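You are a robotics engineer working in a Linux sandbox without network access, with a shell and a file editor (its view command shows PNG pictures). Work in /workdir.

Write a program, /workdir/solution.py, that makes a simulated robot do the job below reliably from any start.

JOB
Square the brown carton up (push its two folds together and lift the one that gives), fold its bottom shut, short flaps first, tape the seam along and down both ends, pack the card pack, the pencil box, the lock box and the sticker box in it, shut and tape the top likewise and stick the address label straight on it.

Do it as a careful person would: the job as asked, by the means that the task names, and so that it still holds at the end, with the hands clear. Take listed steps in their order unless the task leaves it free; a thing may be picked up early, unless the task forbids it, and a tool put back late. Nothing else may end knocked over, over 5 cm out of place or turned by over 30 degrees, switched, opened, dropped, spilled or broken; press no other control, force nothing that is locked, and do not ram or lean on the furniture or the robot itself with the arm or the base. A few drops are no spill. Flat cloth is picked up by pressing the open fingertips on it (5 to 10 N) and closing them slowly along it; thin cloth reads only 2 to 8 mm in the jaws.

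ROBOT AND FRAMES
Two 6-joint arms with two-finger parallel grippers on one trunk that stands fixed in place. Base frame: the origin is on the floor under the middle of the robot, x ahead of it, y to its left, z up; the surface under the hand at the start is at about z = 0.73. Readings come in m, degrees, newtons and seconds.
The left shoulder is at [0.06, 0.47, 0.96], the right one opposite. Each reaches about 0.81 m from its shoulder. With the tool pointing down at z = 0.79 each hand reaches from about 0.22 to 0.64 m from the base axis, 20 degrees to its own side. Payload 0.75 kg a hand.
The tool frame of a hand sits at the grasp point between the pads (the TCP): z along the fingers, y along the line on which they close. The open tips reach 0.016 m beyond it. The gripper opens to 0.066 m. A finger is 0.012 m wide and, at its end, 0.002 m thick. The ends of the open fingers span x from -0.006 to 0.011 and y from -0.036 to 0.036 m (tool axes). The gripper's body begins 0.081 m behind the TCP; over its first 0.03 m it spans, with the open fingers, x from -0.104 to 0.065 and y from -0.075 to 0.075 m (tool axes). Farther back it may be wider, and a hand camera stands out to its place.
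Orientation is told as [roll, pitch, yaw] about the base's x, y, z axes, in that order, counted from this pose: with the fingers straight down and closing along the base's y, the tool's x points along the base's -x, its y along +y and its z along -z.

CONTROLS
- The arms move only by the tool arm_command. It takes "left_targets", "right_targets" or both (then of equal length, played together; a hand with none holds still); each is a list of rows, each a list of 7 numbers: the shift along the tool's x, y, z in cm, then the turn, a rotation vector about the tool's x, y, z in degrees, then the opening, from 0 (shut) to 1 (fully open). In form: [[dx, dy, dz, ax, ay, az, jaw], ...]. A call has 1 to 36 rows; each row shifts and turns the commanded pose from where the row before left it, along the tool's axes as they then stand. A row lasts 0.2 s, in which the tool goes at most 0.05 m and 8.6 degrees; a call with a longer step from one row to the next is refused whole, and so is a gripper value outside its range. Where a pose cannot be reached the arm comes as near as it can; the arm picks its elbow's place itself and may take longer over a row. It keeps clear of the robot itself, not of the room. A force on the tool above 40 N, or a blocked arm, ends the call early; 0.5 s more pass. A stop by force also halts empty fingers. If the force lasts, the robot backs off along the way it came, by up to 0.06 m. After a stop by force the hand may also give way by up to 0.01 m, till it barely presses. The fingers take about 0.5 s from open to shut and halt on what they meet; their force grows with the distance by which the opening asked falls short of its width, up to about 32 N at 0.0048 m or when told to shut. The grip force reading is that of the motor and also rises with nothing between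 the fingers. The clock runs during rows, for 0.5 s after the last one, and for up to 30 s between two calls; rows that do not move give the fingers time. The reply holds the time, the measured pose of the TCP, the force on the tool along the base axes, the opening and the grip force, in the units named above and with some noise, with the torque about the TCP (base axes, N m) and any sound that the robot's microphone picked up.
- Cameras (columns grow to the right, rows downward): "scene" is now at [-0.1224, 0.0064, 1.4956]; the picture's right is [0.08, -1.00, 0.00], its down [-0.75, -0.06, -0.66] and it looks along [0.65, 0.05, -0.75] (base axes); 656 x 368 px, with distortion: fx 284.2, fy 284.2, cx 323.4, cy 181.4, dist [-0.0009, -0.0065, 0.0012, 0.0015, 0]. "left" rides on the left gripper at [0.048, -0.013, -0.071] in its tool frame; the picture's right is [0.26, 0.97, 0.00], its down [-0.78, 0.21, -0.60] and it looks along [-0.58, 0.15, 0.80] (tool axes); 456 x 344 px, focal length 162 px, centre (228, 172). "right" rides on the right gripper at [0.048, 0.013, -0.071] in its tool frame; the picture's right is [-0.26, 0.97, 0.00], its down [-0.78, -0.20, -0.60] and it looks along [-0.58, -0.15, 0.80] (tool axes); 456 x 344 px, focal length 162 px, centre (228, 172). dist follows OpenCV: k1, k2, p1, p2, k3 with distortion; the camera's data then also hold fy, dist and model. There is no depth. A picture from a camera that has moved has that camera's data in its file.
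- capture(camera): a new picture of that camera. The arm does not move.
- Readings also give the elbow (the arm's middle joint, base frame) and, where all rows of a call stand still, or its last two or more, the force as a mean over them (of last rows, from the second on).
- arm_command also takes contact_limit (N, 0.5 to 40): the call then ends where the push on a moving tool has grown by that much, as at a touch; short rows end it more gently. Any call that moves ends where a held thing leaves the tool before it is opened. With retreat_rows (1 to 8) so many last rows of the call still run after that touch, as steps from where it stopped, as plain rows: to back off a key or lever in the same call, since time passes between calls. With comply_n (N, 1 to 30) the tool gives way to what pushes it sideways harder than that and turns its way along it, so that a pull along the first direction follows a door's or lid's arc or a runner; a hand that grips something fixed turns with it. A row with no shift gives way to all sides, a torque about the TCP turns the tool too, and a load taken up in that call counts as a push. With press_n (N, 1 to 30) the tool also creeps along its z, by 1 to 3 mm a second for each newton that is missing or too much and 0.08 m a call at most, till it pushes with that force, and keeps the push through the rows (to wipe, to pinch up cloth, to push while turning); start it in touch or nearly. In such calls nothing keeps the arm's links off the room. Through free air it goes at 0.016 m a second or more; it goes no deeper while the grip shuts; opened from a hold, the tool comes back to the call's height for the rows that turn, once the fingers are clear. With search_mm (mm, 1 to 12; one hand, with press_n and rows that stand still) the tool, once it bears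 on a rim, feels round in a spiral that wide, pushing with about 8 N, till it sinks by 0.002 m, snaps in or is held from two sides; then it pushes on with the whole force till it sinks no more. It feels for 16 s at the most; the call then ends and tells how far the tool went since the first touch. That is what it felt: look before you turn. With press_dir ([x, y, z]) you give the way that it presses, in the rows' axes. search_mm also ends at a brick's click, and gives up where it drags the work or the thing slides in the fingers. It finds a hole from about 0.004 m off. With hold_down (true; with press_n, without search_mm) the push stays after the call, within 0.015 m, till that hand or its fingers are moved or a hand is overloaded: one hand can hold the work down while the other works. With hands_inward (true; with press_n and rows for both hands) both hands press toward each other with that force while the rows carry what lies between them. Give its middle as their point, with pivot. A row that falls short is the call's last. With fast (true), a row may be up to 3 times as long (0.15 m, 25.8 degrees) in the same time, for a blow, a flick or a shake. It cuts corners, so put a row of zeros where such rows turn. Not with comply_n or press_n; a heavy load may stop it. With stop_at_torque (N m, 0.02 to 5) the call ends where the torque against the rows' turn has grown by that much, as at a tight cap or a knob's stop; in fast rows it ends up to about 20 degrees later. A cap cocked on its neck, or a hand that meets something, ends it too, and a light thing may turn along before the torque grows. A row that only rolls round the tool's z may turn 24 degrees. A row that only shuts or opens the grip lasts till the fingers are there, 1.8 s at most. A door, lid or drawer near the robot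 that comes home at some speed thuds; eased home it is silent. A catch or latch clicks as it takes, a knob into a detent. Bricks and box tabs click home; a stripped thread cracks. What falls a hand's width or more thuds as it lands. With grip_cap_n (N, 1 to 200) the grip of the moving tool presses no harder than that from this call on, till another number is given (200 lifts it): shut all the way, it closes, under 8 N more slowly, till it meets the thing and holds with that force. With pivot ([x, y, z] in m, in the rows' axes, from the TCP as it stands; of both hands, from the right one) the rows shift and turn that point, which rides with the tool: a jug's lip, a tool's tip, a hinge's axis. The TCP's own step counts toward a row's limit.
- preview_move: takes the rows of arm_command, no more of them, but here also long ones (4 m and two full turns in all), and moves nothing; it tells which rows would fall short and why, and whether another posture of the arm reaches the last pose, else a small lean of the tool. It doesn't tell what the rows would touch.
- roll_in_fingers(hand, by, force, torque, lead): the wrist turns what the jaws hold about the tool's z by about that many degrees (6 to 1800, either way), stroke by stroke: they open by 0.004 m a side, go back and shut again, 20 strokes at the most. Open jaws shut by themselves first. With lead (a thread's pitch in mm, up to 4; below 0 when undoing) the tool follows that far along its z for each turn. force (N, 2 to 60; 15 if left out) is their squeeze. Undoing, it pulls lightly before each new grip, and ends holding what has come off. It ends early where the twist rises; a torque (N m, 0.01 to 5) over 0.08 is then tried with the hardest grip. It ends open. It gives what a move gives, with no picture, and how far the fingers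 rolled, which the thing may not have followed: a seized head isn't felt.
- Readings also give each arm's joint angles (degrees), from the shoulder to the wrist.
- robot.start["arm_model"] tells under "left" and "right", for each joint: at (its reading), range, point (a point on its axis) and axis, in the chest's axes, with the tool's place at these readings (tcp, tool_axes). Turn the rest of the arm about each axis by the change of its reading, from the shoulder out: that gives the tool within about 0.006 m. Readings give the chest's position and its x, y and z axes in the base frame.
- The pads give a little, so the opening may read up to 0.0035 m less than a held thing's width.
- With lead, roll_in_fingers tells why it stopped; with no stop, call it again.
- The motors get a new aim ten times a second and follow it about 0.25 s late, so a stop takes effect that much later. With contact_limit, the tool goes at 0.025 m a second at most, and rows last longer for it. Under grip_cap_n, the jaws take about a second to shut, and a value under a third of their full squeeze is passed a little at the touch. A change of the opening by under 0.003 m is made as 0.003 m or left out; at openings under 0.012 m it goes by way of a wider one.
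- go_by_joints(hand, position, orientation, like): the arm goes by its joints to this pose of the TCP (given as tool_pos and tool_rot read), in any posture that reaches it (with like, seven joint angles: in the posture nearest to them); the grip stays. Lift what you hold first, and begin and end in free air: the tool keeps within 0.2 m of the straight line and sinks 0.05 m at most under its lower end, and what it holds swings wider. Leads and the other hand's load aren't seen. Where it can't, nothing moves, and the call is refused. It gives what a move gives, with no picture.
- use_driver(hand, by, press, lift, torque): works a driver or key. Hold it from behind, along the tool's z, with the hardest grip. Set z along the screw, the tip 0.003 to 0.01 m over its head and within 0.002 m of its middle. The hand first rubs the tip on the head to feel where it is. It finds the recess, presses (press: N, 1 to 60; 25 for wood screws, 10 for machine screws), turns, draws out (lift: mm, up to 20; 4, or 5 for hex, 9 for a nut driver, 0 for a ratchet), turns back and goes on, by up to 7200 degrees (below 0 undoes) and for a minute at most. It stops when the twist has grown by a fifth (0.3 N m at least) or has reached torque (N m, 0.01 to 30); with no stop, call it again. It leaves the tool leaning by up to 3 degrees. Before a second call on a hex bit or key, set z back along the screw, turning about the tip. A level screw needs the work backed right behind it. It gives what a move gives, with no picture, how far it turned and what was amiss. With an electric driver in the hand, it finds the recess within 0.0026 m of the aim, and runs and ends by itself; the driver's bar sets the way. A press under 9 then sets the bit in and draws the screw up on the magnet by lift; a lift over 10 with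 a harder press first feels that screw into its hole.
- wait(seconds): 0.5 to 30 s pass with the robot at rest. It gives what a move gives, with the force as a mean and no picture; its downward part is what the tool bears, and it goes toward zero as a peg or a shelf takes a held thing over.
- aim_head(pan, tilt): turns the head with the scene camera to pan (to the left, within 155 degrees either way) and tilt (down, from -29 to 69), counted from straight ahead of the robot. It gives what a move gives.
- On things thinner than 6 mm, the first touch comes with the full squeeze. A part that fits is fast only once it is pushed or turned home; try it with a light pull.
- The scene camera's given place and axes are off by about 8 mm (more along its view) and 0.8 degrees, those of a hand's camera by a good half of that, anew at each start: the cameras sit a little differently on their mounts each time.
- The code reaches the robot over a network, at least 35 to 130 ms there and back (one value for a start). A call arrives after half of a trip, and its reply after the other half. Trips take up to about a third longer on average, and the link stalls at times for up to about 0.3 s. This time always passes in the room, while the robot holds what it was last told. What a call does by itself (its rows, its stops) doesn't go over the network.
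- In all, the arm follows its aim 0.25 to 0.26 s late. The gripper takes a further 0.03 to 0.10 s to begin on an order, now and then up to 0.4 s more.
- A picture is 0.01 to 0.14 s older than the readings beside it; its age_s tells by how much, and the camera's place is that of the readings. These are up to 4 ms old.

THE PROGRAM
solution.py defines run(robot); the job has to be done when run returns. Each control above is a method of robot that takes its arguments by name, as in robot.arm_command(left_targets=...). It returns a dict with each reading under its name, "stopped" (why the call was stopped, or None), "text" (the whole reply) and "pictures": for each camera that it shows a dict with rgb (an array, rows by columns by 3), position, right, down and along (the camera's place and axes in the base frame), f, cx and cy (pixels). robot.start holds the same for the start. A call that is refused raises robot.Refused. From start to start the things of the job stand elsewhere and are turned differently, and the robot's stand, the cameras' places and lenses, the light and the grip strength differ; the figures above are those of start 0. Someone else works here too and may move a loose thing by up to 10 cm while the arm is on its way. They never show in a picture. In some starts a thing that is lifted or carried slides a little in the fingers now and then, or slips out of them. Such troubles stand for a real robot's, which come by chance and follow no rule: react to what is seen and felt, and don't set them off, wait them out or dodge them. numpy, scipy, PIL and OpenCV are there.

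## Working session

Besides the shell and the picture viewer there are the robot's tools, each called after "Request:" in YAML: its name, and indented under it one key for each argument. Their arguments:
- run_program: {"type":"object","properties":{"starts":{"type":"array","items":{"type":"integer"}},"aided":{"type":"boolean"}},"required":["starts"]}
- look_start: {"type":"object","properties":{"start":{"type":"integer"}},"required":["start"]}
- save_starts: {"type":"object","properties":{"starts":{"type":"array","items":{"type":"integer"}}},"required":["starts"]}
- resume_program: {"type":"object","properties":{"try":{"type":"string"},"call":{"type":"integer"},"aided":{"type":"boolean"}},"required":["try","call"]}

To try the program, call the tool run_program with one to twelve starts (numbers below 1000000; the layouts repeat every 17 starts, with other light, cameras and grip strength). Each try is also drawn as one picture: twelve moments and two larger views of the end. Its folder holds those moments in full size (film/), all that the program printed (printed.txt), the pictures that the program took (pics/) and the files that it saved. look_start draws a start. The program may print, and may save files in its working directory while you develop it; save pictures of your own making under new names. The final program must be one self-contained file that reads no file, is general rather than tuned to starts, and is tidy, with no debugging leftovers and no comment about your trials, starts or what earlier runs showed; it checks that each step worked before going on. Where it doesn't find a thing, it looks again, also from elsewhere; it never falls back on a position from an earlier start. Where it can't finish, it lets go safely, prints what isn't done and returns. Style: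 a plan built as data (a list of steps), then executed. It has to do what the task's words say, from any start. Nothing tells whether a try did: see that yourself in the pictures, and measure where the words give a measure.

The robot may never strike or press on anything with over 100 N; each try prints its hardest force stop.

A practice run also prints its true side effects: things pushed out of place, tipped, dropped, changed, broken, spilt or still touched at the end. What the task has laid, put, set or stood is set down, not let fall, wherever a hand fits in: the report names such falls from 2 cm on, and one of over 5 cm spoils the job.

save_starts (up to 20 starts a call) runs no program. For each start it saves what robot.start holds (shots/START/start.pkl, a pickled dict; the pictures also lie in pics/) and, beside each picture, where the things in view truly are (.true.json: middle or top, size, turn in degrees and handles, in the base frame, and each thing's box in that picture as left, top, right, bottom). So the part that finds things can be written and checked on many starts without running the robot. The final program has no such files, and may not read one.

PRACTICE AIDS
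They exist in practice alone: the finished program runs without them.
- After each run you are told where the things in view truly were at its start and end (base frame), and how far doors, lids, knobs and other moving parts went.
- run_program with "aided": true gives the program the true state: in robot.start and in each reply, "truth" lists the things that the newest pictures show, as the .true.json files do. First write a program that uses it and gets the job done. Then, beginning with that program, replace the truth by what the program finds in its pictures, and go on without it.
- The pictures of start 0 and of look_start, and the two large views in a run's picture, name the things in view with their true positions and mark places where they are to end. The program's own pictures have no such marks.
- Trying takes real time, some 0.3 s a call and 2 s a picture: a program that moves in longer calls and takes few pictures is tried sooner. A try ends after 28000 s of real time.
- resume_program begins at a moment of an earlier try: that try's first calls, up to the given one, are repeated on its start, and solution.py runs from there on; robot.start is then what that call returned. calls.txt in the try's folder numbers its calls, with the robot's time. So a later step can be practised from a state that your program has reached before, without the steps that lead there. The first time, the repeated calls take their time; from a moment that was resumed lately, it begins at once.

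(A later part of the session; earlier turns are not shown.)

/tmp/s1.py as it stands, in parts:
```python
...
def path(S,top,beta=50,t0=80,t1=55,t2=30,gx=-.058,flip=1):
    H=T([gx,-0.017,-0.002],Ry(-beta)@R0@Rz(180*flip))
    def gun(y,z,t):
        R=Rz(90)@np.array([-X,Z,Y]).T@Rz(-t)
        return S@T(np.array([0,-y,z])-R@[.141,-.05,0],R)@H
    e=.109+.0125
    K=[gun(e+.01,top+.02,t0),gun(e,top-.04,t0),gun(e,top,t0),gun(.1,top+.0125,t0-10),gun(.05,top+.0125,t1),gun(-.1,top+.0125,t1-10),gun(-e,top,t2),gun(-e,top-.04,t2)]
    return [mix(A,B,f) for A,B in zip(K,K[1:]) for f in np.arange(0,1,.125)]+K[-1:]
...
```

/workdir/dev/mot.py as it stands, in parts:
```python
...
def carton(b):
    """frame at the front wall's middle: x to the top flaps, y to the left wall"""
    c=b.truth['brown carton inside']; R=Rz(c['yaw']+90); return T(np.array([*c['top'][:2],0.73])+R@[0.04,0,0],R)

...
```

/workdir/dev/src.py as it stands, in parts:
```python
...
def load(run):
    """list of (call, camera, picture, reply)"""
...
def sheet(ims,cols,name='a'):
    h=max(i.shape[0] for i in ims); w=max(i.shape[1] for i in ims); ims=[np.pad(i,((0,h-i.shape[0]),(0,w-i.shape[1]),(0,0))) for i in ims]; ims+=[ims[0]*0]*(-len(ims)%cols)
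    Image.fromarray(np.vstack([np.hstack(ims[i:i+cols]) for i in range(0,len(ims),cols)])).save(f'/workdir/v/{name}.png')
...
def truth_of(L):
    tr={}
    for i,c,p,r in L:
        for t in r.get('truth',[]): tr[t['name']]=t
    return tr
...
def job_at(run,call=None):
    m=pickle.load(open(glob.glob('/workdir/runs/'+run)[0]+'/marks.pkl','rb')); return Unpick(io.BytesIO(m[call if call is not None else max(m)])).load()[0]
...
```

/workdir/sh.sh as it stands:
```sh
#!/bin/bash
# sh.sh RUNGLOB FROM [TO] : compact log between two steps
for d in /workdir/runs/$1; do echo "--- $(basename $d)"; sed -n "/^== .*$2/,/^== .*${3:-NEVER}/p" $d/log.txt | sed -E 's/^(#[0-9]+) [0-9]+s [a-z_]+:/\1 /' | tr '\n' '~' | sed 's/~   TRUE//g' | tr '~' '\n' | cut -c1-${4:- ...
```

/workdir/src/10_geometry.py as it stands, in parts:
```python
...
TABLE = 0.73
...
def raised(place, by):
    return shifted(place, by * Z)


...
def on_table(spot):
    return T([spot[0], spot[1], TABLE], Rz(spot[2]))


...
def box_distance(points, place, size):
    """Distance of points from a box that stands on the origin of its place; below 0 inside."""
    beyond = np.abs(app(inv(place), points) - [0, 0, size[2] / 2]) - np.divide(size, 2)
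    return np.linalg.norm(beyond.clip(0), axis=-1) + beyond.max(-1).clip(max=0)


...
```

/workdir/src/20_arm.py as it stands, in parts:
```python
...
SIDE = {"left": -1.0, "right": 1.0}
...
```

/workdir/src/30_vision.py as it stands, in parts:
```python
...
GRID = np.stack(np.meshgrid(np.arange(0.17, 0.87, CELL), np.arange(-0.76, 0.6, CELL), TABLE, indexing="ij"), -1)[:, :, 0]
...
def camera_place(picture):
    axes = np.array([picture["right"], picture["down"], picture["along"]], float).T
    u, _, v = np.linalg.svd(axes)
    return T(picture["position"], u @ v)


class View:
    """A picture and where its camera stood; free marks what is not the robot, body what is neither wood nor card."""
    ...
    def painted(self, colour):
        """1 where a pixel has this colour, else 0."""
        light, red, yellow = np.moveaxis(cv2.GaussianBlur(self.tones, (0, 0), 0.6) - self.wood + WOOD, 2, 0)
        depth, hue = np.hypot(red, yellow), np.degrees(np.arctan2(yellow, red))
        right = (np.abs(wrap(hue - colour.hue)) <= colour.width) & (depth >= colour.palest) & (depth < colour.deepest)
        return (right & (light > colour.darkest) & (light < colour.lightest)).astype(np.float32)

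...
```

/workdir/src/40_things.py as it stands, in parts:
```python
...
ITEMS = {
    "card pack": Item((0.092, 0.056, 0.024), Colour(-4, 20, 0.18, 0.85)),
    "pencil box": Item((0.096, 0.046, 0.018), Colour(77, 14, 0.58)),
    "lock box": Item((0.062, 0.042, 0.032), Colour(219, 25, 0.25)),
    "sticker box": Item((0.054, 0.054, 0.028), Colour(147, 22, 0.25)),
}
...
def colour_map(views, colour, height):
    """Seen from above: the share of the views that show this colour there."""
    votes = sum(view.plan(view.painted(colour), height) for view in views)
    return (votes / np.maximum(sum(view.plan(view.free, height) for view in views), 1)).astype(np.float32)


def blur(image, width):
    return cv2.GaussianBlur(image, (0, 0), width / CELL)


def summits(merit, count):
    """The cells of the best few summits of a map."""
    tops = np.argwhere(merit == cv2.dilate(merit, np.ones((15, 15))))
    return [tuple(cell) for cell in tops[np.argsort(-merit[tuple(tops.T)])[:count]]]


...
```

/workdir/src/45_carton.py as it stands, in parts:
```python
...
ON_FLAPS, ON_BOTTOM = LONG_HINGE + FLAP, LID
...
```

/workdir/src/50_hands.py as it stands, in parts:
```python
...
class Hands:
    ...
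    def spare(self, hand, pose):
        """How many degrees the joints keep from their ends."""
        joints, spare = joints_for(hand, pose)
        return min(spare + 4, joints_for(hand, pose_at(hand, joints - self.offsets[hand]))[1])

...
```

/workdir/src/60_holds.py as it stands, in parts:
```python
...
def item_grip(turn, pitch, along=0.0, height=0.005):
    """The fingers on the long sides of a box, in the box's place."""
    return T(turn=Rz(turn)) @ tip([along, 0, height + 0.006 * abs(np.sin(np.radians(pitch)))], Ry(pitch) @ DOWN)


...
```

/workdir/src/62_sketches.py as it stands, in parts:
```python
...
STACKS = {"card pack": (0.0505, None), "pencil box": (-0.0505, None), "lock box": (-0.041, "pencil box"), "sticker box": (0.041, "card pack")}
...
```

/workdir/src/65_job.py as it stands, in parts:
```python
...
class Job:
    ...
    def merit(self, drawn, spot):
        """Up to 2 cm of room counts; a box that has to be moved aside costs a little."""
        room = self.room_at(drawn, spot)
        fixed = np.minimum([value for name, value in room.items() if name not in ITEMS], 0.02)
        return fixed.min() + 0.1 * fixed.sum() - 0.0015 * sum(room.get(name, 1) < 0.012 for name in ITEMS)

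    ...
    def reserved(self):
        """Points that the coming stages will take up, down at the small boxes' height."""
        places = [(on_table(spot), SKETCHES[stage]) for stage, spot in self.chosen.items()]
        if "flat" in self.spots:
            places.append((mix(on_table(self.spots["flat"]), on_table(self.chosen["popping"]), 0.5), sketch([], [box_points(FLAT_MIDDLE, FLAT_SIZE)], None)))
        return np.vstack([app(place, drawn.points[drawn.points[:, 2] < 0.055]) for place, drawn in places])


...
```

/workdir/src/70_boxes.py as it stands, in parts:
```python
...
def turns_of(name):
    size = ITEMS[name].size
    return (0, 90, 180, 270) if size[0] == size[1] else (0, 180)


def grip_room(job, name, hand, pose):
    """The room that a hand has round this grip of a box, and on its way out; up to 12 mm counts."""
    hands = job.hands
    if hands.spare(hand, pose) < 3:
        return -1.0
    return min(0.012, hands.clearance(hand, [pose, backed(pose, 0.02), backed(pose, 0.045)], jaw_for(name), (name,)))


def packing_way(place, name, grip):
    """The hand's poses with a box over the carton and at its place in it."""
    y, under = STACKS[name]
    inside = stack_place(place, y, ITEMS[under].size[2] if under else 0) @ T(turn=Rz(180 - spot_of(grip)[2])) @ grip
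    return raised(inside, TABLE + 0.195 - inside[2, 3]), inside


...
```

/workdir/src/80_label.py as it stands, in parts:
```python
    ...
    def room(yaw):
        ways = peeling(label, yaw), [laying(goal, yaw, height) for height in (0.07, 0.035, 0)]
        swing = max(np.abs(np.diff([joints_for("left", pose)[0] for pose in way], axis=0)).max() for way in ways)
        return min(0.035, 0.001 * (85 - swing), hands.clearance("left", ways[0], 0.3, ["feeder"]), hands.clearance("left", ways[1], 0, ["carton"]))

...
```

```bash
cd /workdir && cat > dev/t13.py <<'E'
import sys; sys.path.insert(0,'/workdir/dev')
from src import *
for run,call,name in (('111_start39',41,'pencil box'),('111_start40',41,'pencil box'),('111_start45',233,'pencil box'),('111_start37',42,'card pack')):
    job=job_at(run,call); here,size=job.spots[name],ITEMS[name].size
    print(run,here,job.hands.offsets, 'room', box_distance(job.reserved(), *job.hands.room[name][0]).min())
    grips = [(hand, turn,pitch,along) for hand in SIDE for turn in turns_of(name) for pitch in (0, 15, -15, 30, -30, 42, -42) for along in (0, 0.02, -0.02)]
    r=sorted([(round(grip_room(job,name,h,on_table(here)@item_grip(t,p,a)),3),round(job.hands.spare(h,on_table(here)@item_grip(t,p,a))),h,t,p,a) for h,t,p,a in grips],reverse=True)
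    print(r[:8])
    place = raised(on_table(job.carton.spot if job.carton and job.carton.height == ON_BOTTOM else job.chosen["packing"]), ON_BOTTOM)
    for n in ITEMS:
        print(n,[[round(job.hands.spare('left',pose)) for pose in packing_way(place,n,item_grip(0,pitch,min(abs(STACKS[n][0]) - 0.0195 - 0.0016 * pitch, 0.02, ITEMS[n].size[0] / 2 - 0.013)))] for pitch in (6,10,3,15,0)])
E
python3 dev/t13.py; sed -n 1,62p src/20_arm.py
```

```text
111_start39 [  0.479   0.018 133.207] {'left': array([-0.47 , -0.048, -0.008,  2.41 , -0.081,  3.156]), 'right': array([ 0.718,  0.594, -0.479, -2.282,  0.185, -2.808])} room -0.002226509246486024
[(0.012, 17, 'left', 180, -30, 0), (0.012, 16, 'left', 180, -15, -0.02), (0.012, 16, 'left', 180, -30, 0.02), (0.012, 13, 'left', 180, -30, -0.02), (0.012, 12, 'left', 180, -15, 0), (0.012, 6, 'left', 180, -15, 0.02), (-1.0, 0, 'left', 180, 0, -0.02), (-1.0, 0, 'left', 180, -42, 0.02)]
card pack [[-2, 6], [-2, 4], [0, 8], [-4, 2], [2, 9]]
pencil box [[-3, 3], [-2, 5], [-7, 1], [-1, 6], [-10, -3]]
lock box [[-3, 5], [-2, 7], [-5, 4], [-1, 8], [-8, 1]]
sticker box [[-2, 8], [-2, 6], [-1, 10], [-4, 4], [1, 11]]
111_start40 [ 0.509  0.041 67.137] {'left': array([ 0.319,  0.301,  0.246, -2.997,  1.014,  2.694]), 'right': array([ 0.401,  0.352, -0.631,  0.467, -0.118,  3.351])} room -0.0019327396729092866
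[(0.012, 10, 'right', 180, 30, 0.02), (0.012, 10, 'right', 0, -30, -0.02), (0.012, 10, 'right', 0, -42, 0), (0.012, 6, 'right', 0, -42, 0.02), (0.012, 5, 'right', 180, 30, 0), (0.012, 5, 'right', 0, -30, 0), (np.float64(0.005), 14, 'right', 0, -42, -0.02), (np.float64(0.004), 14, 'right', 180, 42, 0.02)]
card pack [[-2, 6], [-2, 5], [0, 8], [-4, 2], [2, 10]]
pencil box [[-3, 4], [-2, 5], [-7, 1], [-1, 7], [-10, -3]]
lock box [[-3, 6], [-2, 7], [-5, 4], [-1, 8], [-8, 1]]
sticker box [[-2, 8], [-2, 7], [-1, 10], [-4, 4], [1, 11]]
111_start45 [  0.444   0.174 156.859] {'left': array([-0.594,  0.388,  0.013, -0.203,  0.035, -2.155]), 'right': array([-0.325, -0.456,  0.38 ,  1.354, -0.912,  1.099])} room 0.021423282655480855
[(0.012, 30, 'left', 180, 0, -0.02), (0.012, 27, 'left', 180, 0, 0), (0.012, 25, 'left', 180, -15, 0.02), (0.012, 24, 'left', 180, 0, 0.02), (0.012, 23, 'left', 180, -15, 0), (0.012, 21, 'left', 0, 15, 0), (0.012, 20, 'left', 180, -15, -0.02), (0.012, 20, 'left', 0, 15, 0.02)]
card pack [[4, 10], [1, 9], [7, 12], [-2, 6], [10, 13]]
pencil box [[-1, 8], [2, 9], [-2, 6], [6, 10], [-5, 3]]
lock box [[-1, 10], [2, 11], [-2, 8], [6, 12], [-2, 6]]
sticker box [[3, 12], [1, 11], [6, 14], [-2, 9], [9, 15]]
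111_start37 [ 0.228  0.068 90.209] {'left': array([-0.295,  0.006, -0.176, -0.072, -0.135,  4.019]), 'right': array([ 0.183, -0.136,  0.475, -0.617, -2.265, -1.392])} room 0.033375184274248654
[(np.float64(-0.016), 36, 'left', 180, 0, -0.02), (np.float64(-0.016), 34, 'left', 180, 0, 0), (np.float64(-0.016), 31, 'left', 180, 0, 0.02), (np.float64(-0.016), 23, 'left', 0, 0, 0.02), (np.float64(-0.016), 21, 'left', 0, 0, 0), (np.float64(-0.016), 20, 'left', 0, 0, -0.02), (np.float64(-0.016), 16, 'right', 0, 0, -0.02), (np.float64(-0.016), 12, 'right', 180, 0, 0.02)]
card pack [[-2, 6], [-2, 4], [0, 8], [-4, 2], [2, 9]]
pencil box [[-3, 3], [-2, 5], [-7, 1], [-1, 6], [-10, -3]]
lock box [[-3, 5], [-2, 7], [-5, 4], [-1, 8], [-8, 1]]
sticker box [[-2, 8], [-2, 7], [-1, 10], [-4, 4], [2, 11]]
# ---------------------------------------------------------------- the arms' build

SIDE = {"left": -1.0, "right": 1.0}
OTHER = {"left": "right", "right": "left"}
UPPER_ARM, FOREARM, HAND, ELBOW_BEND = 0.3059, 0.3, 0.1997, 11.31
JOINT_RANGE = np.array([[-175, 175], [-104, 70], [2, 158], [-175, 175], [6, 126], [-175, 175]], float)
JOINT_GIVE = np.array([0.6, 0.22, 0.3, 0.9, 0.35, 2.5])  # degrees per N m
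JOINT_FLEX = np.array([0.0, 0.1, 0.0, 0.6, 0.0, 0.0])  # the same, but hidden from the motors
JOINT_LAG = np.array([0.26, 0.5, 0.5, 0.15, 0.13, 0.37])  # friction keeps a joint this far behind
JOINT_SAG = np.array([0.0, 1.87, 2.08, 4.3, 3.2, 0.0])  # degrees per metre of lever of the hand's own weight
WIDE_OPEN = 0.066
HAND_BODY = np.array([[x, y, -depth] for x, half, depths in (
    (0.065, 0.03, (0.055, 0.09)), (0.04, 0.03, (0.055,)), (-0.104, 0.025, (0.089, 0.12)), (-0.082, 0.025, (0.089,)),
    (-0.06, 0.025, (0.089, 0.12)), (0.02, 0.075, (0.081, 0.111)), (-0.02, 0.075, (0.081, 0.111)), (0.03, 0.04, (0.081,)),
    (-0.03, 0.04, (0.081,)), (0.035, 0.035, (0.14, 0.17, 0.2)), (-0.035, 0.035, (0.14, 0.17, 0.2)))
    for y in (-half, 0, half) for depth in depths])


def shoulder(hand):
    return np.array([0.06, -0.47 * SIDE[hand], 0.96])


def chain(hand, joints):
    """The tool's pose, and a point and the axis of each joint."""
    side, top = SIDE[hand], shoulder(hand)
    waist = Rz(side * joints[0])
    elbow = top + UPPER_ARM * (waist @ Ry(joints[1] + ELBOW_BEND))[:, 2]
    fore = waist @ Ry(joints[1] + joints[2])
    wrist = elbow + FOREARM * fore[:, 2]
    bent = fore @ Rz(side * joints[3]) @ Ry(joints[4])
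    tool = bent @ Rz(side * joints[5])
    axes = np.array([side * Z, waist[:, 1], waist[:, 1], side * fore[:, 2], bent[:, 1], side * tool[:, 2]])
    return T(wrist + HAND * tool[:, 2], tool), np.array([top, top, elbow, wrist, wrist, wrist]), axes


def pose_at(hand, joints):
    return chain(hand, joints)[0]


def joints_for(hand, pose):
    """The joints that give this pose, or the nearest to it, and how many degrees they have to spare."""
    side = SIDE[hand]
    wrist = pose[:3, 3] - HAND * pose[:3, 2] - shoulder(hand)
    reach = np.linalg.norm(wrist)
    cosine = min(1.0, (reach ** 2 - UPPER_ARM ** 2 - FOREARM ** 2) / (2 * UPPER_ARM * FOREARM))
    elbow = np.arccos(max(cosine, -1))
    lean = np.arctan2(np.hypot(*wrist[:2]), wrist[2]) - np.arctan2(FOREARM * np.sin(elbow), UPPER_ARM + FOREARM * cosine)
    waist, lean, elbow = np.degrees([np.arctan2(wrist[1], wrist[0]), lean, elbow])
    rest = (Rz(waist) @ Ry(lean + elbow)).T @ pose[:3, :3]
    roll, bend, spin = np.degrees([np.arctan2(rest[1, 2], rest[0, 2]), np.arccos(np.clip(rest[2, 2], -1, 1)),
                                   np.arctan2(rest[2, 1], -rest[2, 0])])
    joints = np.array([side * waist, lean - ELBOW_BEND, elbow + ELBOW_BEND, side * roll, bend, side * spin])
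    spare = min((joints - JOINT_RANGE[:, 0]).min(), (JOINT_RANGE[:, 1] - joints).min(), (0.602 - reach) * 600)
    return joints, spare


def joint_torques(hand, joints, force, on_tool):
    """What a force on a point of the tool does to the joints."""
    pose, points, axes = chain(hand, joints)
    return np.cross(axes, app(pose, on_tool) - points) @ np.asarray(force, float)
```

```bash
cd /workdir && sed -n 95,166p src/40_things.py; sed -n 13,49p src/55_survey.py; cat > dev/t14.py <<'E'
import sys; sys.path.insert(0,'/workdir/dev')
from src import *
ims=[]
for run in sorted(glob.glob('/workdir/runs/111_*')):
    L=load(os.path.basename(run))[:1]; i,c,p,r=L[0]; v=View(p,camera_place(p)); tr=truth_of(L); o=[]
    for n in ITEMS:
        share=colour_map([v],ITEMS[n].colour,TABLE+ITEMS[n].size[2]*.7); merit=blur(share,.028)-1.5*blur(share,.08)
        s=summits(merit,2); o.append([(GRID[c][:2].round(2).tolist(),round(float(merit[c]),2)) for c in s])
    print(run[-7:],*o)
    if '34' in run[-2:]: ims=[v.rgb,(v.painted(ITEMS['pencil box'].colour)[...,None]*[255,255,255]).astype(np.uint8)]
sheet(ims,2)
E
python3 dev/t14.py
```

```text
def summits(merit, count):
    """The cells of the best few summits of a map."""
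    tops = np.argwhere(merit == cv2.dilate(merit, np.ones((15, 15))))
    return [tuple(cell) for cell in tops[np.argsort(-merit[tuple(tops.T)])[:count]]]


def square_grid(half, spacing):
    steps = np.arange(-round(half / spacing), round(half / spacing) + 1) * spacing
    return np.stack(np.meshgrid(steps, steps, 0, indexing="ij"), -1)[:, :, 0]


def matched(merit_on, width):
    """Spots in the order of their merit; merit_on gives it for a turned grid of points."""
    found = []
    for turn in np.arange(-width, width + 1, 5.0):
        points = app(on_table([0.45, -0.15, turn]), square_grid(0.66, CELL))
        merit = merit_on(points) * (np.abs(points[..., :2] - [0.45, -0.15]) < [0.27, 0.58]).all(-1)
        found += [(merit[cell], [*points[cell][:2], turn]) for cell in summits(merit, 3)]
    return [spot for _, spot in sorted(found, key=lambda pair: -pair[0])]


def pattern(lines=(), boxes=()):
    """A small map round its middle, of lines and of weighted rectangles."""
    image = np.zeros((141, 141), np.float32)
    cell = lambda point: (round(point[1] / CELL) + 70, round(point[0] / CELL) + 70)
    for start, end in lines:
        cv2.line(image, cell(start), cell(end), 1.0)
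    for start, end, weight in boxes:
        cv2.rectangle(image, cell(start), cell(end), weight, -1)
    return image


def flat_guesses(views):
    lines = flat_shape(T())[0][:, :2]
    lengthwise = np.abs(lines[:, 1, 1] - lines[:, 0, 1]) > 0.01
    strangers = [view.free * (1 - view.painted(BROWN)) for view in views]

    def merit_on(points):
        merit = 0
        for view, strange in zip(views, strangers):
            tones, free, strange = (view.plan(image, TABLE + 0.01, points) for image in (view.tones, view.free, strange))
            for axis, chosen in enumerate((lengthwise, ~lengthwise)):
                smooth = gaussian_filter1d(tones, 3, axis=1 - axis)
                step = (gaussian_filter1d(smooth, 0.9, axis=axis, order=1) ** 2).sum(2)
                energy = np.sqrt(step + (1.5 * gaussian_filter1d(smooth[..., 0], 0.9, axis=axis, order=2).clip(0)) ** 2)
                edges = cv2.erode(free, np.ones((7, 7))) * energy / (energy + 0.014)
                edges = maximum_filter1d(edges - gaussian_filter1d(edges, 5, axis=axis), 3, axis=axis)
                merit += cv2.filter2D(edges, -1, pattern(lines[chosen]), borderType=0)
            merit -= cv2.filter2D(strange, -1, pattern(boxes=[((-0.12, -0.25), (0.12, 0.1), 0.1)]), borderType=0)
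        return merit

    return matched(merit_on, 75)[:8]


def gun_guesses(views):
    red = pattern(boxes=[((-0.17, -0.05), (-0.02, 0.02), -0.5), ((-0.153, -0.03), (-0.028, -0.004), 2.0), ((0.0, -0.026), (0.066, 0.04), 1.0)])
    maps = [view.painted(RED) for view in views]
    return matched(lambda points: cv2.filter2D(sum(view.plan(image, TABLE + 0.046, points) for view, image in zip(views, maps)), -1, red), 90)[:2]


def silhouette(views, masks, point, size, turns):
    """The spot near the point at which a box covers most of the masks, and how well it is filled."""
    grid, best = square_grid(0.15, 0.002) + [*point, TABLE], (0, None, -np.inf)
    maps = [view.plan(mask, TABLE, grid) for view, mask in zip(views, masks)]
    for turn in turns:
        merit, area = 0, 0
        for view, seen in zip(views, maps):
            shadow = view.on_level(view.pixels(box_points(on_table([*point, turn]), size, 1)), TABLE)
            hull = cv2.convexHull(((shadow[:, 1::-1] - point[::-1]) / 0.002 + 75).clip(0, 150).round().astype(np.int32))
            stencil = cv2.fillConvexPoly(np.zeros((151, 151), np.float32), hull, 1.0)
            merit += cv2.filter2D(seen, -1, stencil, borderType=0)[55:96, 55:96]
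            area += (stencil * (seen != 0)).sum()

def tune(hands, views, spots):
    """Sets the joints' offsets and the cameras' errors, and gives the things' true spots, that explain all views at once."""
    names, cameras = list(spots), ["scene", *SIDE]
    all_of = lambda places: joined([shape_of(name, spot) for name, spot in zip(names, places)])
    rough = np.array([spots[name] for name in names])
    offsets, shifts = {}, []
    for hand in SIDE:
        own = [view for view in views if view.name == hand]
        moved = lambda shift: rough + shift + np.radians(shift[2]) * (rough - rough.mean(0)) @ np.array([[0, 1, 0], [-1, 0, 0], [0, 0, 0]])
        fits = [Fit(own, lambda values: all_of(moved(values[6:])), [0] * 6 + start, OFFSET_SPREAD + [0.012, 0.012, 0.8],
                    lambda values: [hands.camera(hand, view.told, np.zeros(6), values[:6]) for view in own])
                for start in ([0, 0, 0], [0.012, 0, 0], [-0.012, 0, 0])]
        best = max(fits, key=lambda fit: fit.score)
        offsets[hand] = best.values[:6]
        shifts.append(moved(best.values[6:]))
    placed = np.mean(shifts, axis=0)
    scene = [view for view in views if view.name == "scene"]
    error = Fit(scene, lambda values: all_of(placed), np.zeros(6), SCENE_SPREAD, lambda values: [nudged(view.told, values) for view in scene]).values

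    def places(values):
        errors, turns = dict(zip(cameras, values[:18].reshape(3, 6))), dict(zip(SIDE, values[18:30].reshape(2, 6)))
        return [hands.camera(view.name, view.told, errors[view.name], turns.get(view.name)) for view in views]

    spread = SCENE_SPREAD + MOUNT_SPREAD * 2 + OFFSET_SPREAD * 2 + [0.02, 0.02, 10] * len(names)
    fit = Fit(views, lambda values: all_of(values[30:].reshape(-1, 3)), np.r_[np.zeros(30), placed.ravel()], spread, places,
              start=np.r_[error, np.zeros(12), offsets["left"], offsets["right"], placed.ravel()], rounds=5)
    if fit.score < 0.55:
        raise Trouble("the pictures of the three cameras do not agree")
    hands.camera_error = dict(zip(cameras, fit.values[:18].reshape(3, 6)))
    hands.offsets = dict(zip(SIDE, fit.values[18:30].reshape(2, 6)))
    hands.aim = {hand: hands.at(hand) for hand in SIDE}
    for view in views:
        view.place = hands.camera(view.name, view.told)
    return dict(zip(names, fit.values[30:].reshape(-1, 3)))


start34 [([0.37, 0.42], 0.26), ([0.32, -0.5], 0.01)] [([0.38, -0.76], 0.45), ([0.25, 0.28], 0.19)] [([0.36, 0.32], 0.21), ([0.71, -0.4], 0.0)] [([0.3, 0.15], 0.19), ([0.87, 0.48], 0.0)]
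start35 [([0.4, 0.08], 0.23), ([0.43, -0.62], 0.02)] [([0.35, 0.17], 0.16), ([0.87, 0.46], 0.0)] [([0.3, 0.09], 0.15), ([0.87, 0.46], 0.0)] [([0.52, 0.08], 0.21), ([0.87, 0.53], 0.0)]
start36 [([0.33, 0.18], 0.28), ([0.39, -0.57], 0.08)] [([0.41, 0.01], 0.16), ([0.87, 0.52], 0.0)] [([0.46, 0.18], 0.21), ([0.87, 0.55], 0.0)] [([0.31, 0.04], 0.2), ([0.87, 0.54], 0.0)]
start37 [([0.25, 0.06], 0.1), ([0.39, -0.61], 0.02)] [([0.24, 0.18], 0.1), ([0.87, 0.54], 0.0)] [([0.35, 0.15], 0.16), ([0.87, 0.46], 0.0)] [([0.31, 0.06], 0.15), ([0.87, 0.53], 0.0)]
start39 [([0.33, 0.05], 0.18), ([0.42, -0.58], 0.05)] [([0.43, 0.02], 0.13), ([0.87, 0.54], 0.0)] [([0.3, 0.17], 0.17), ([0.87, 0.45], 0.0)] [([0.47, 0.18], 0.21), ([0.87, 0.47], 0.0)]
start40 [([0.41, 0.24], 0.23), ([0.47, -0.62], 0.04)] [([0.51, 0.04], 0.15), ([0.87, 0.47], 0.0)] [([0.51, 0.14], 0.17), ([0.87, 0.57], 0.0)] [([0.32, 0.02], 0.18), ([0.87, 0.52], 0.0)]
start41 [([0.37, -0.02], 0.23), ([0.41, -0.63], 0.04)] [([0.48, -0.03], 0.2), ([0.87, 0.56], 0.0)] [([0.33, 0.16], 0.19), ([0.87, 0.53], 0.0)] [([0.43, 0.17], 0.22), ([0.87, 0.52], 0.0)]
start42 [([0.43, 0.29], 0.24), ([0.5, -0.54], 0.04)] [([0.54, 0.1], 0.21), ([0.87, 0.47], 0.0)] [([0.38, 0.03], 0.19), ([0.87, 0.48], 0.0)] [([0.41, 0.2], 0.21), ([0.87, 0.52], 0.0)]
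start43 [([0.41, 0.09], 0.24), ([0.35, -0.61], 0.04)] [([0.3, 0.11], 0.19), ([0.87, 0.56], 0.0)] [([0.46, 0.21], 0.18), ([0.87, 0.53], 0.0)] [([0.26, 0.28], 0.16), ([0.71, -0.02], 0.0)]
start44 [([0.37, 0.11], 0.27), ([0.37, -0.5], 0.03)] [([0.36, 0.32], 0.15), ([0.71, -0.42], 0.0)] [([0.32, 0.25], 0.19), ([0.72, -0.26], 0.0)] [([0.55, 0.01], 0.23), ([0.87, 0.52], 0.0)]
start45 [([0.43, 0.31], 0.29), ([0.43, -0.39], 0.03)] [([0.44, 0.16], 0.18), ([0.87, 0.5], 0.0)] [([0.33, 0.3], 0.19), ([0.72, -0.14], 0.0)] [([0.29, 0.12], 0.17), ([0.49, -0.76], 0.01)]
start46 [([0.28, 0.12], 0.21), ([0.39, -0.5], 0.06)] [([0.46, 0.29], 0.21), ([0.65, -0.16], 0.0)] [([0.36, 0.29], 0.23), ([0.73, -0.74], 0.0)] [([0.46, 0.16], 0.24), ([0.87, 0.53], 0.0)]
```

View /workdir/v/a.png

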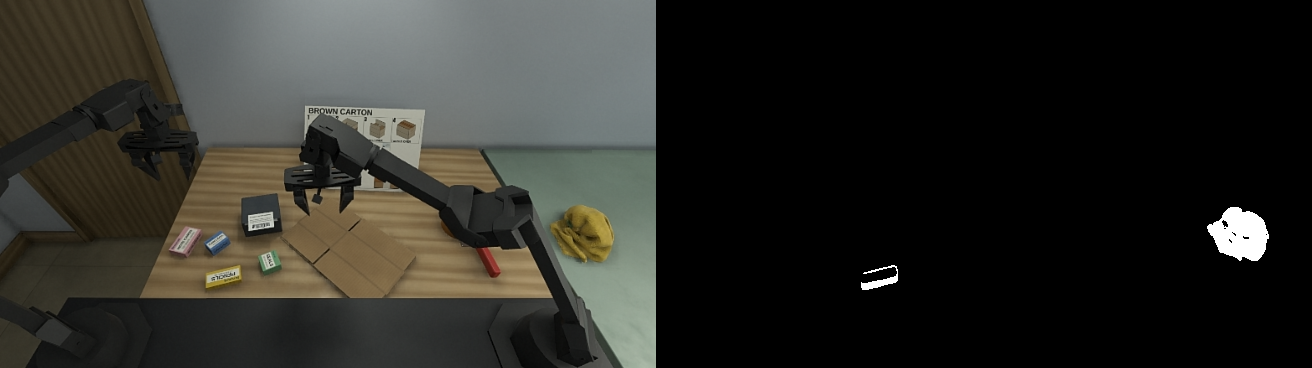

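```bash
cd /workdir && sed -n 80,94p src/40_things.py; sed -n 60,112p src/72_erect.py; cat src/45_carton.py
```

```text
    return {"flat": flat_shape, "feeder": feeder_shape, "gun": lambda at: gun_shape(raised(at, GUN_HEIGHT))}[name](place)


# ---------------------------------------------------------------- finding the things anywhere on the table

def colour_map(views, colour, height):
    """Seen from above: the share of the views that show this colour there."""
    votes = sum(view.plan(view.painted(colour), height) for view in views)
    return (votes / np.maximum(sum(view.plan(view.free, height) for view in views), 1)).astype(np.float32)


def blur(image, width):
    return cv2.GaussianBlur(image, (0, 0), width / CELL)


    hands.travel(touch(0.196, 0.045), {hand: 0.7 for hand in SIDE})
    hands.move(touch(0.196, 0.016), step=0.012)
    hands.settle(*SIDE)
    hands.move({hand: [touch(0.196, 0)[hand], touch(0.179, 0)[hand]] for hand in SIDE}, step=0.004)
    stage = np.array([0, 0, *FOLD_LEANS.values(), 0.0])
    for angle, force in ((0, 12), (16, 18)):
        stage = squeeze(stage, np.array([angle, 0, *FOLD_LEANS.values(), force]), 4)
    for force in (18, 24, 29):
        stage = squeeze(stage, np.r_[OPENING[0, :4], force], 4)
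        if np.linalg.norm(np.subtract(*(app(hands.at(hand), TIP_CORNER) for hand in SIDE))) < 0.359:
            break
    else:
        squeeze(stage, np.array([0, 0, *FOLD_LEANS.values(), 3.0]), 4)
        hands.move({hand: [touch(0.196, 0.008)[hand], touch(0.196, 0.05)[hand]] for hand in SIDE}, step=0.012)
        raise Trouble("the carton would not give")
    for next_stage in OPENING:
        stage = squeeze(stage, next_stage, 1 + int(abs(next_stage[0] - stage[0]) / 6))
    resting = opening(end, 62, 0, (50, 0), 0)
    hands.move({"left": [shifted(resting["left"][0], end[:3, :3] @ [0, 0.015, 0.004])], "right": resting["right"][0]}, step=0.01)
    hands.move({"left": raised(hands.aim["left"], 0.05), "right": shifted(resting["right"][0], [0, -0.03, 0.04])}, step=0.02)
    job.note("flat", None)
    job.note_carton(Carton(job.chosen["opening"], LYING_SKEW, OPEN, ON_FLAPS, True))
    hands.rest()
    if not job.see_carton(*SIDE, skew=8) or job.carton.skew < -40:
        raise Trouble("the carton has not stayed open")


def stand_up(job):
    """Lifts the open carton by its upper bottom flap, which swings it upright, and stands it on its top flaps."""
    hands, tube = job.hands, job.carton
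    if not tube.lying:
        return
    standing = Carton(spot_of(on_table(job.chosen["working"]) @ STANDING), LYING_SKEW, OPEN, ON_FLAPS)
    job.maybe = [tube, standing]
    pinch = place_of(tube) @ roof_pinch(tube.skew)
    before = shifted(raised(pinch, -0.024), on_table(tube.spot)[:3, :3] @ [-0.03, 0, 0])
    hands.travel({"right": raised(before, 0.06)}, {"right": 1})
    hands.move({"right": [before, raised(pinch, -0.024)]}, step=0.012)
    hands.play({"right": [raised(pinch, z) for z in (-0.02, -0.016, -0.01, -0.005, 0, 0)]}, {"right": 0}, grip_cap_n=200)
    if not 0.001 < hands.gap("right") < 0.008:
        raise Trouble("the carton's flap is not between the fingers")
    end = place_of(standing) @ roof_pinch(LYING_SKEW, 0)
    way = [T([*mix(pinch, end, along)[:2, 3], height], Rz(aside) @ mix(pinch, end, turned)[:3, :3]) for along, height, turned, aside in LIFT]
    hands.move({"right": way}, step=0.015, turn=5)
    hands.move({"right": pressing("right", end, -3 * Z)}, step=0.005)
    hands.grip({"right": 0.6})
    hands.move({"right": backed(end, 0.06)}, step=0.02)
    job.note_carton(standing)
    hands.rest("right")
    if not job.see_carton(*SIDE, shift=0.015, skew=10):
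        raise Trouble("the carton does not stand upright")


# ---------------------------------------------------------------- the opened carton

# Its place is the middle of its four walls: y along the seam toward the near end, x toward the left long wall.
HALF_WIDE, HALF_LONG, FLAP = 0.075, 0.105, 0.076
SHORT_HINGE, LONG_HINGE, LID, BOARD = 0.042, 0.046, 0.049, 0.004
ON_FLAPS, ON_BOTTOM = LONG_HINGE + FLAP, LID
Carton = namedtuple("Carton", "spot skew flaps height lying", defaults=(False,))
OPEN, SHUT = (0.0,) * 4, (90.0,) * 4  # the upper flaps: left, near, right, far; inward counts up


def place_of(carton):
    if carton.lying:
        skew = np.radians(carton.skew)
        return on_table(carton.spot) @ T([0, HALF_WIDE * np.sin(skew), BOARD + HALF_WIDE * np.cos(skew)], Ry(-90))
    return raised(on_table(carton.spot), carton.height)


def panels_of(carton, like=None):
    """Walls and flaps as parallelograms, each beginning with its hinge; without the short flaps if the long ones cover them in the like state."""
    covered_up = min((like or carton).flaps[::2]) >= 75
    across, along = HALF_WIDE * Rz(carton.skew)[:, 0] + BOARD / 2 * X, (HALF_LONG + BOARD / 2) * Y
    corners = np.array([across - along, across + along, along - across, -across - along])
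    panels = []
    for k, angle in enumerate(np.radians(carton.flaps)):
        start, end, hinge = corners[k], corners[(k + 1) % 4], (LONG_HINGE, SHORT_HINGE)[k % 2] * Z
        run = unit(end - start)
        panels.append([start - hinge, end - hinge, end + hinge, start + hinge])
        swings = [(hinge, np.cos(angle) * Z + np.sin(angle) * np.cross(Z, run))] if not (k % 2 and covered_up) else []
        for level, way in swings + ([(-hinge, -Z)] if carton.height == ON_FLAPS else []):
            a, b = start + level + BOARD * run * (k % 2), end + level - BOARD * run * (k % 2)
            panels.append([a, b, b + FLAP * way, a + FLAP * way])
    return app(place_of(carton), panels)


def carton_shape(carton, like=None):
    panels = panels_of(carton, like)
    return outline(panels), panels


def carton_fit(views, carton, shift=0.01, skew=1.0, flaps=3.0):
    """How well the carton fits the views near this state, and the state that fits best; the numbers tell how sure this one is."""
    state = lambda values: carton._replace(spot=values[:3], skew=values[3], flaps=tuple(values[4:]))
    fit = Fit(views, lambda values: carton_shape(state(values), carton), [*carton.spot, carton.skew, *carton.flaps],
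              [shift, shift, shift * 400, skew, *np.broadcast_to(flaps, 4)])
    smooth = views[0].share(views[0].smooth, panels_of(state(fit.values)))
    return fit.score * (fit.seen >= 20) * min(1, smooth / 0.22), state(fit.values)


def carton_box(carton):
    place = on_table(carton.spot)
    points = app(inv(place), panels_of(carton).reshape(-1, 3))
    low, high = points.min(0), points.max(0)
    return place @ T((low + high) / 2 * [1, 1, 0]), (*(high - low + BOARD)[:2], high[2] + BOARD)
```

```bash
cd /workdir && ./sh.sh 111_start35 'bring the flat' NEVER 200 | head -70; ./sh.sh 111_start40 'bring the flat' 'stand it' 200 | head -60
```

```text
--- 111_start35
== 57 [3] bring the flat carton into reach
#61 travel r 509,-273,791 e 1,-0,-1 F -5,-4,1 g 66.0 | 
#62 move r 451,-231,758 e 16,-5,13 F 7,-1,10 g 66.0 | 
#63 move r 449,-226,804 e 1,1,-3 F -1,-1,-4 g 66.0 | 
== 66 [4] square the carton up
#67 travel l 387,-17,788 e -2,-2,-1 F -5,8,1 g 46.7 | r 501,-412,787 e -0,0,-0 F -5,0,1 g 46.0 | 
#68 move l 389,-19,762 e -0,-4,2 F 1,-1,3 g 46.7 | r 502,-412,759 e 0,0,-0 F -6,1,3 g 46.0 | 
#69 settle l 386,-12,755 e -3,3,-5 F 1,-2,2 g 46.7 | 
#70 settle l 391,-14,761 e 2,1,0 F -5,7,1 g 46.7 | 
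#71 move l 396,-32,751 e 3,-1,3 F -6,10,2 g 46.7 | r 495,-396,748 e -2,-0,-4 F 6,-1,-4 g 46.0 | 
#72 move l 391,-32,748 e 8,12,-11 F -2,7,-3 g 46.7 | r 493,-392,747 e 2,-22,-4 F 3,-8,-1 g 46.0 | 
#73 move l 392,-31,748 e 9,16,-13 F 4,0,-4 g 46.5 | r 493,-389,777 e 11,-45,-4 F 8,-16,-3 g 46.2 | 
#74 move l 390,-26,749 e 7,17,-13 F 3,3,-0 g 46.5 | r 490,-379,825 e 17,-55,-0 F 8,-20,1 g 46.2 | 
#75 move l 391,-26,749 e 6,15,-11 F -1,5,-0 g 46.5 | r 490,-379,827 e 9,-36,1 F 0,-10,0 g 46.2 | 
   STOP stopped in row 15 (right hand): the arm was blocked (hand on something outside); the commanded pose is now the
   STOP stopped in row 3 (right hand): the arm was blocked (hand on something outside); the commanded pose is now the 
#77 move l 468,9,748 e 0,0,0 F -2,3,3 g 46.5 | r 466,-342,893 e 0,0,0 F 3,1,0 g 46.0 | 
Trouble in the step 'square the carton up': a move was stopped by a force at trouble LW=2
#79 move l 468,9,748 e -0,0,-0 F -3,3,1 g 46.5 | r 466,-342,892 e -0,-0,-1 F 4,1,1 g 46.0 | 
#80 move l 465,35,791 e -3,-1,-7 F 7,-5,-3 g 46.7 | r 464,-349,948 e -2,-1,-3 F -0,0,-3 g 46.0 | 
#81 travel l 345,359,997 e -1,-1,3 F 5,-2,1 g 46.7 | 
#83 travel r 346,-361,993 e -1,-1,-0 F 5,0,1 g 46.0 |  recovered LW=2
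== 85 [3] bring the flat carton into reach
== 88 [4] square the carton up
#89 travel l 466,20,790 e -5,-4,0 F -9,8,2 g 46.7 | r 465,-388,788 e 1,0,0 F -5,0,1 g 46.0 | 
#90 move l 467,20,761 e -4,-5,1 F -3,2,2 g 46.7 | r 465,-387,758 e 1,1,-0 F -5,1,3 g 46.0 | 
#91 settle l 475,25,762 e 4,1,1 F -0,-1,3 g 46.7 | 
#92 settle l 469,27,758 e -2,2,-3 F 2,-2,3 g 46.7 | 
#93 move l 474,14,748 e 3,6,0 F -9,11,4 g 46.5 | r 466,-372,752 e 2,-1,1 F -3,-1,1 g 46.0 | 
#94 move l 464,7,749 e 19,24,-7 F -0,10,-1 g 46.5 | r 465,-369,753 e 5,-18,-2 F -2,-9,1 g 46.0 | 
#95 move l 434,-23,753 e -6,-1,-4 F -3,3,-1 g 46.7 | r 457,-323,783 e 0,-1,-2 F -1,-1,-3 g 46.0 | 
#96 move l 440,-15,749 e -3,3,-8 F 8,-10,-4 g 46.7 | r 454,-302,826 e 1,-2,-4 F 0,0,-4 g 46.0 | 
#97 move l 442,-13,749 e -6,1,-7 F 7,-9,-4 g 46.7 | r 459,-321,826 e 1,1,-4 F 5,1,-2 g 46.0 | 
#98 move l 435,-26,750 e -3,2,-7 F 6,-6,-4 g 46.7 | r 442,-266,891 e -1,0,1 F -5,-3,-0 g 46.0 | 
#99 move l 434,-31,779 e -3,1,-8 F 7,-6,-5 g 46.7 | r 442,-228,899 e 2,-1,1 F -5,-4,-1 g 46.0 | 
#100 move l 433,-44,823 e -2,2,-8 F 6,-5,-3 g 46.7 | r 440,-181,896 e 0,-1,1 F -6,-4,-0 g 46.0 | 
#101 move l 439,-25,768 e -2,0,-1 F -6,4,3 g 46.7 | r 442,-208,890 e -0,-1,-4 F 6,4,-0 g 46.0 | 
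#102 move l 443,-17,748 e -4,1,-6 F -2,2,-2 g 46.5 | r 449,-260,893 e 1,1,-3 F 6,3,-0 g 46.0 | 
#103 move l 446,1,749 e -4,1,-8 F 6,-6,-5 g 46.7 | r 450,-325,876 e 0,-1,-4 F 6,3,-1 g 46.0 | 
#104 move l 447,3,799 e -3,3,-8 F 5,-5,-5 g 46.7 | r 451,-354,918 e 1,-1,-2 F 1,-0,-2 g 46.0 | 
#105 travel l 348,360,996 e 1,-0,2 F 4,-2,2 g 46.7 | r 349,-361,993 e 2,-0,-1 F 5,1,1 g 46.0 | 
Trouble in the step 'square the carton up': the carton has not stayed open at trouble LW=2 recovered LW=2
   OWN at 450,-140,0 skew -20 flaps 0,0,0,0 0.122 True
== 113 [3] bring the flat carton into reach
#117 travel l 348,-63,796 e -2,-1,6 F 2,-2,2 g 65.5 | r 388,-350,791 e -1,-1,-1 F 1,0,2 g 66.0 | 
Trouble in the step 'bring the flat carton into reach': the left arm cannot reach [ 0.353 -0.067  0.784] that way at trouble LW=2
#119 move l 349,-62,795 e 1,0,-1 F 4,-8,-1 g 65.5 | r 387,-351,790 e -1,-1,-1 F 1,-1,3 g 66.0 | 
#120 move l 348,-61,849 e 0,-0,-6 F 8,-14,-0 g 65.5 | r 387,-352,849 e -0,-1,-1 F 1,0,-4 g 66.0 | 
#121 travel l 350,359,998 e 3,-1,5 F 4,-2,1 g 65.5 | 
#122 travel r 346,-362,993 e -1,-1,-1 F 5,2,-0 g 66.0 |  recovered LW=2
   OWN at 450,-140,0 skew -20 flaps 0,0,0,0 0.122 True
== 126 [3] bring the flat carton into reach
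#130 travel r 384,-320,790 e -2,-0,-2 F -0,-1,2 g 66.0 | 
#131 move r 405,-283,755 e 7,-3,4 F -5,-5,9 g 65.8 | 
#132 move r 404,-281,805 e 1,0,-2 F 0,-0,-4 g 66.0 | 
#136 travel r 411,-277,792 e 1,1,0 F -4,-2,1 g 66.0 | 
#137 move r 397,-281,755 e 11,0,8 F 8,1,7 g 66.0 | 
#138 move r 398,-279,805 e 2,-0,-2 F -0,0,-4 g 66.0 | 
#142 travel r 399,-274,791 e 0,0,-1 F -3,-2,1 g 66.0 | 
#143 move r 370,-267,755 e 11,-1,7 F 7,1,7 g 66.0 | 
#144 move r 370,-267,804 e 0,-2,-3 F -0,1,-3 g 66.0 | 
#148 travel l 438,-3,795 e -3,-3,6 F 1,-2,2 g 65.5 | r 363,-282,790 e -1,-2,-2 F 1,0,2 g 66.0 | 
Trouble in the step 'bring the flat carton into reach': the left arm cannot reach [ 0.447 -0.007  0.785] that way at trouble LW=2
#150 move l 436,-1,788 e -3,2,-8 F 10,-11,-2 g 65.5 | r 362,-284,789 e -1,-2,-1 F 1,0,2 g 66.0 | 
#151 move l 435,0,840 e 0,-0,-8 F 11,-12,-1 g 65.5 | r 362,-284,848 e -0,-1,-1 F -0,0,-4 g 66.0 | 
#152 travel l 351,360,993 e 4,-1,-1 F 5,-2,2 g 65.5 | 
#153 travel r 346,-360,992 e -1,1,-1 F 0,-0,-3 g 66.0 |  recovered LW=2
   OWN at 464,-273,-26 skew -10 flaps -4,-1,-2,5 0.122 True
== 157 [3] bring the flat carton into reach
--- 111_start40
== 41 [3] bring the flat carton into reach
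#45 travel r 493,-273,792 e -0,2,0 F -6,-3,3 g 66.1 | 
#46 move r 401,-197,758 e 10,-0,12 F 6,2,8 g 66.1 | 
#47 move r 402,-198,804 e -1,-1,-3 F -1,-1,-3 g 66.1 | 
== 50 [4] square the carton up
#51 travel l 452,16,790 e -2,-2,0 F -8,9,1 g 46.0 | r 370,-385,787 e 1,1,-1 F 4,-1,-4 g 46.0 | 
#52 move l 454,15,764 e -1,-4,3 F -4,4,5 g 46.0 | r 367,-385,757 e -2,0,-2 F 1,0,2 g 46.0 | 
#53 settle l 454,15,763 e -0,-4,3 F -3,2,7 g 46.0 | r 368,-385,757 e -1,1,-2 F 2,-0,-2 g 46.0 | 
#54 settle l 454,15,763 e -0,-3,3 F 1,-4,10 g 46.4 | r 369,-384,758 e -0,1,-1 F -1,-0,-3 g 46.0 | 
#55 move l 463,4,763 e 13,2,15 F -9,12,16 g 45.2 | r 373,-368,752 e 0,0,0 F -4,-0,2 g 46.0 | 
#56 move l 423,-27,763 e 3,-2,9 F -0,-2,1 g 46.0 | r 372,-358,753 e -1,1,-2 F -2,-0,-1 g 46.0 | 
#57 move l 418,-28,758 e 4,2,3 F -8,10,2 g 46.0 | r 375,-333,786 e -1,0,-2 F -2,-1,-4 g 46.0 | 
#58 move l 418,-26,756 e 1,-0,0 F 6,-7,3 g 46.0 | r 377,-311,832 e -0,0,-1 F -0,-0,-5 g 46.0 | 
#59 move l 418,-25,756 e -4,-4,1 F 0,-3,2 g 46.0 | r 375,-330,831 e -1,0,-1 F 4,1,-3 g 46.0 | 
#60 move l 422,-6,756 e 1,2,-2 F 2,-3,-0 g 46.0 | r 464,-241,890 e 0,-0,1 F -7,-3,-0 g 46.0 | 
#61 move l 420,-9,777 e -1,2,-12 F 5,-5,-5 g 46.0 | r 455,-202,898 e -1,1,1 F -7,-5,-1 g 46.0 | 
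#62 move l 422,-21,821 e 0,4,-12 F 4,-3,-4 g 46.0 | r 447,-159,894 e 0,-2,0 F -7,-5,-0 g 46.0 | 
#63 move l 424,-3,766 e 1,2,-4 F -4,5,3 g 46.0 | r 454,-185,890 e 0,-0,-2 F 7,6,-2 g 46.0 | 
#64 move l 431,3,754 e 4,2,0 F -1,2,1 g 46.0 | r 469,-238,894 e 1,-0,-2 F 8,5,-0 g 46.0 | 
#65 move l 426,19,754 e 1,1,-3 F 4,-5,-0 g 46.0 | r 482,-301,879 e 1,-1,-1 F 8,4,-1 g 46.0 | 
#66 move l 425,22,798 e -0,4,-9 F 4,-5,-5 g 46.0 | r 482,-331,916 e 1,-1,-4 F -1,-1,-3 g 46.0 | 
#67 travel l 348,359,992 e 1,-2,-1 F 3,-2,0 g 46.0 | r 348,-359,996 e 1,1,2 F 5,1,2 g 46.0 | 
Trouble in the step 'square the carton up': the carton has not stayed open at trouble LW=2 recovered LW=2
   OWN at 148,-157,-10 skew -12 flaps 0,0,0,0 0.122 True
== 75 [3] bring the flat carton into reach  LW=2
   OWN at 148,-157,-10 skew -12 flaps 0,0,0,0
== 79 [4] square the carton up
#80 travel l 445,34,793 e -3,-0,4 F -8,6,1 g 46.0 | r 356,-367,787 e -1,1,-1 F 1,0,3 g 46.0 | 
#81 move l 447,34,761 e -1,-0,1 F -5,4,3 g 46.0 | r 356,-369,758 e -0,-0,-1 F 0,0,3 g 46.0 | 
#82 move l 447,18,749 e 2,1,1 F -8,8,2 g 46.0 | r 361,-351,750 e 0,1,-1 F -5,-1,1 g 46.0 | 
#83 move l 442,16,747 e 26,25,-6 F 12,1,-1 g 46.0 | r 362,-351,751 e 0,-8,-5 F -2,-10,-2 g 46.0 | 
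#84 move l 445,21,748 e 34,34,-7 F 10,9,0 g 46.0 | r 368,-343,782 e 3,-24,-6 F -6,-21,-2 g 46.0 | 
#85 move l 446,26,747 e 33,35,-8 F 12,5,1 g 46.0 | r 374,-317,834 e 7,-21,-0 F -7,-18,7 g 46.0 | 
#86 move l 445,23,748 e 26,28,-6 F 5,4,-2 g 46.0 | r 367,-321,831 e 2,-6,-1 F 3,-4,1 g 46.0 | 
#87 move l 423,1,748 e 2,8,-10 F 1,1,-2 g 46.4 | r 472,-247,897 e 8,-6,8 F -3,-5,8 g 46.0 | 
#88 move l 419,-8,778 e -3,3,-10 F 5,-6,-5 g 46.0 | r 458,-206,898 e 2,-3,1 F -6,-6,-1 g 46.0 | 
#89 move l 425,-18,819 e 2,7,-13 F 2,2,-5 g 46.0 | r 457,-172,896 e 11,-15,2 F -5,-12,2 g 46.4 | 
#90 move l 424,-3,769 e 1,2,-1 F -4,6,4 g 46.0 | r 457,-185,894 e 2,-0,1 F 7,5,2 g 46.0 | 
#91 move l 425,2,748 e -1,1,-6 F -1,2,-4 g 46.0 | r 469,-234,900 e 0,5,4 F 5,4,4 g 46.0 | 
#92 move l 424,18,749 e -2,0,-8 F 6,-6,-6 g 46.0 | r 483,-299,882 e 1,1,2 F 5,2,-0 g 46.0 | 
#93 move l 425,19,800 e -1,1,-7 F 5,-4,-4 g 46.0 | r 481,-329,918 e -1,1,-2 F -1,1,-3 g 46.0 | 
#94 travel l 346,360,994 e -1,-1,0 F 4,-2,1 g 46.0 | r 348,-359,994 e 1,2,1 F 5,1,1 g 46.0 |   LW=63 at 446,-160,800 yaw 8
   OWN at 442,-120,9 skew -27 flaps 0,-0,2,0
== 98 [5] stand it bottom up
```

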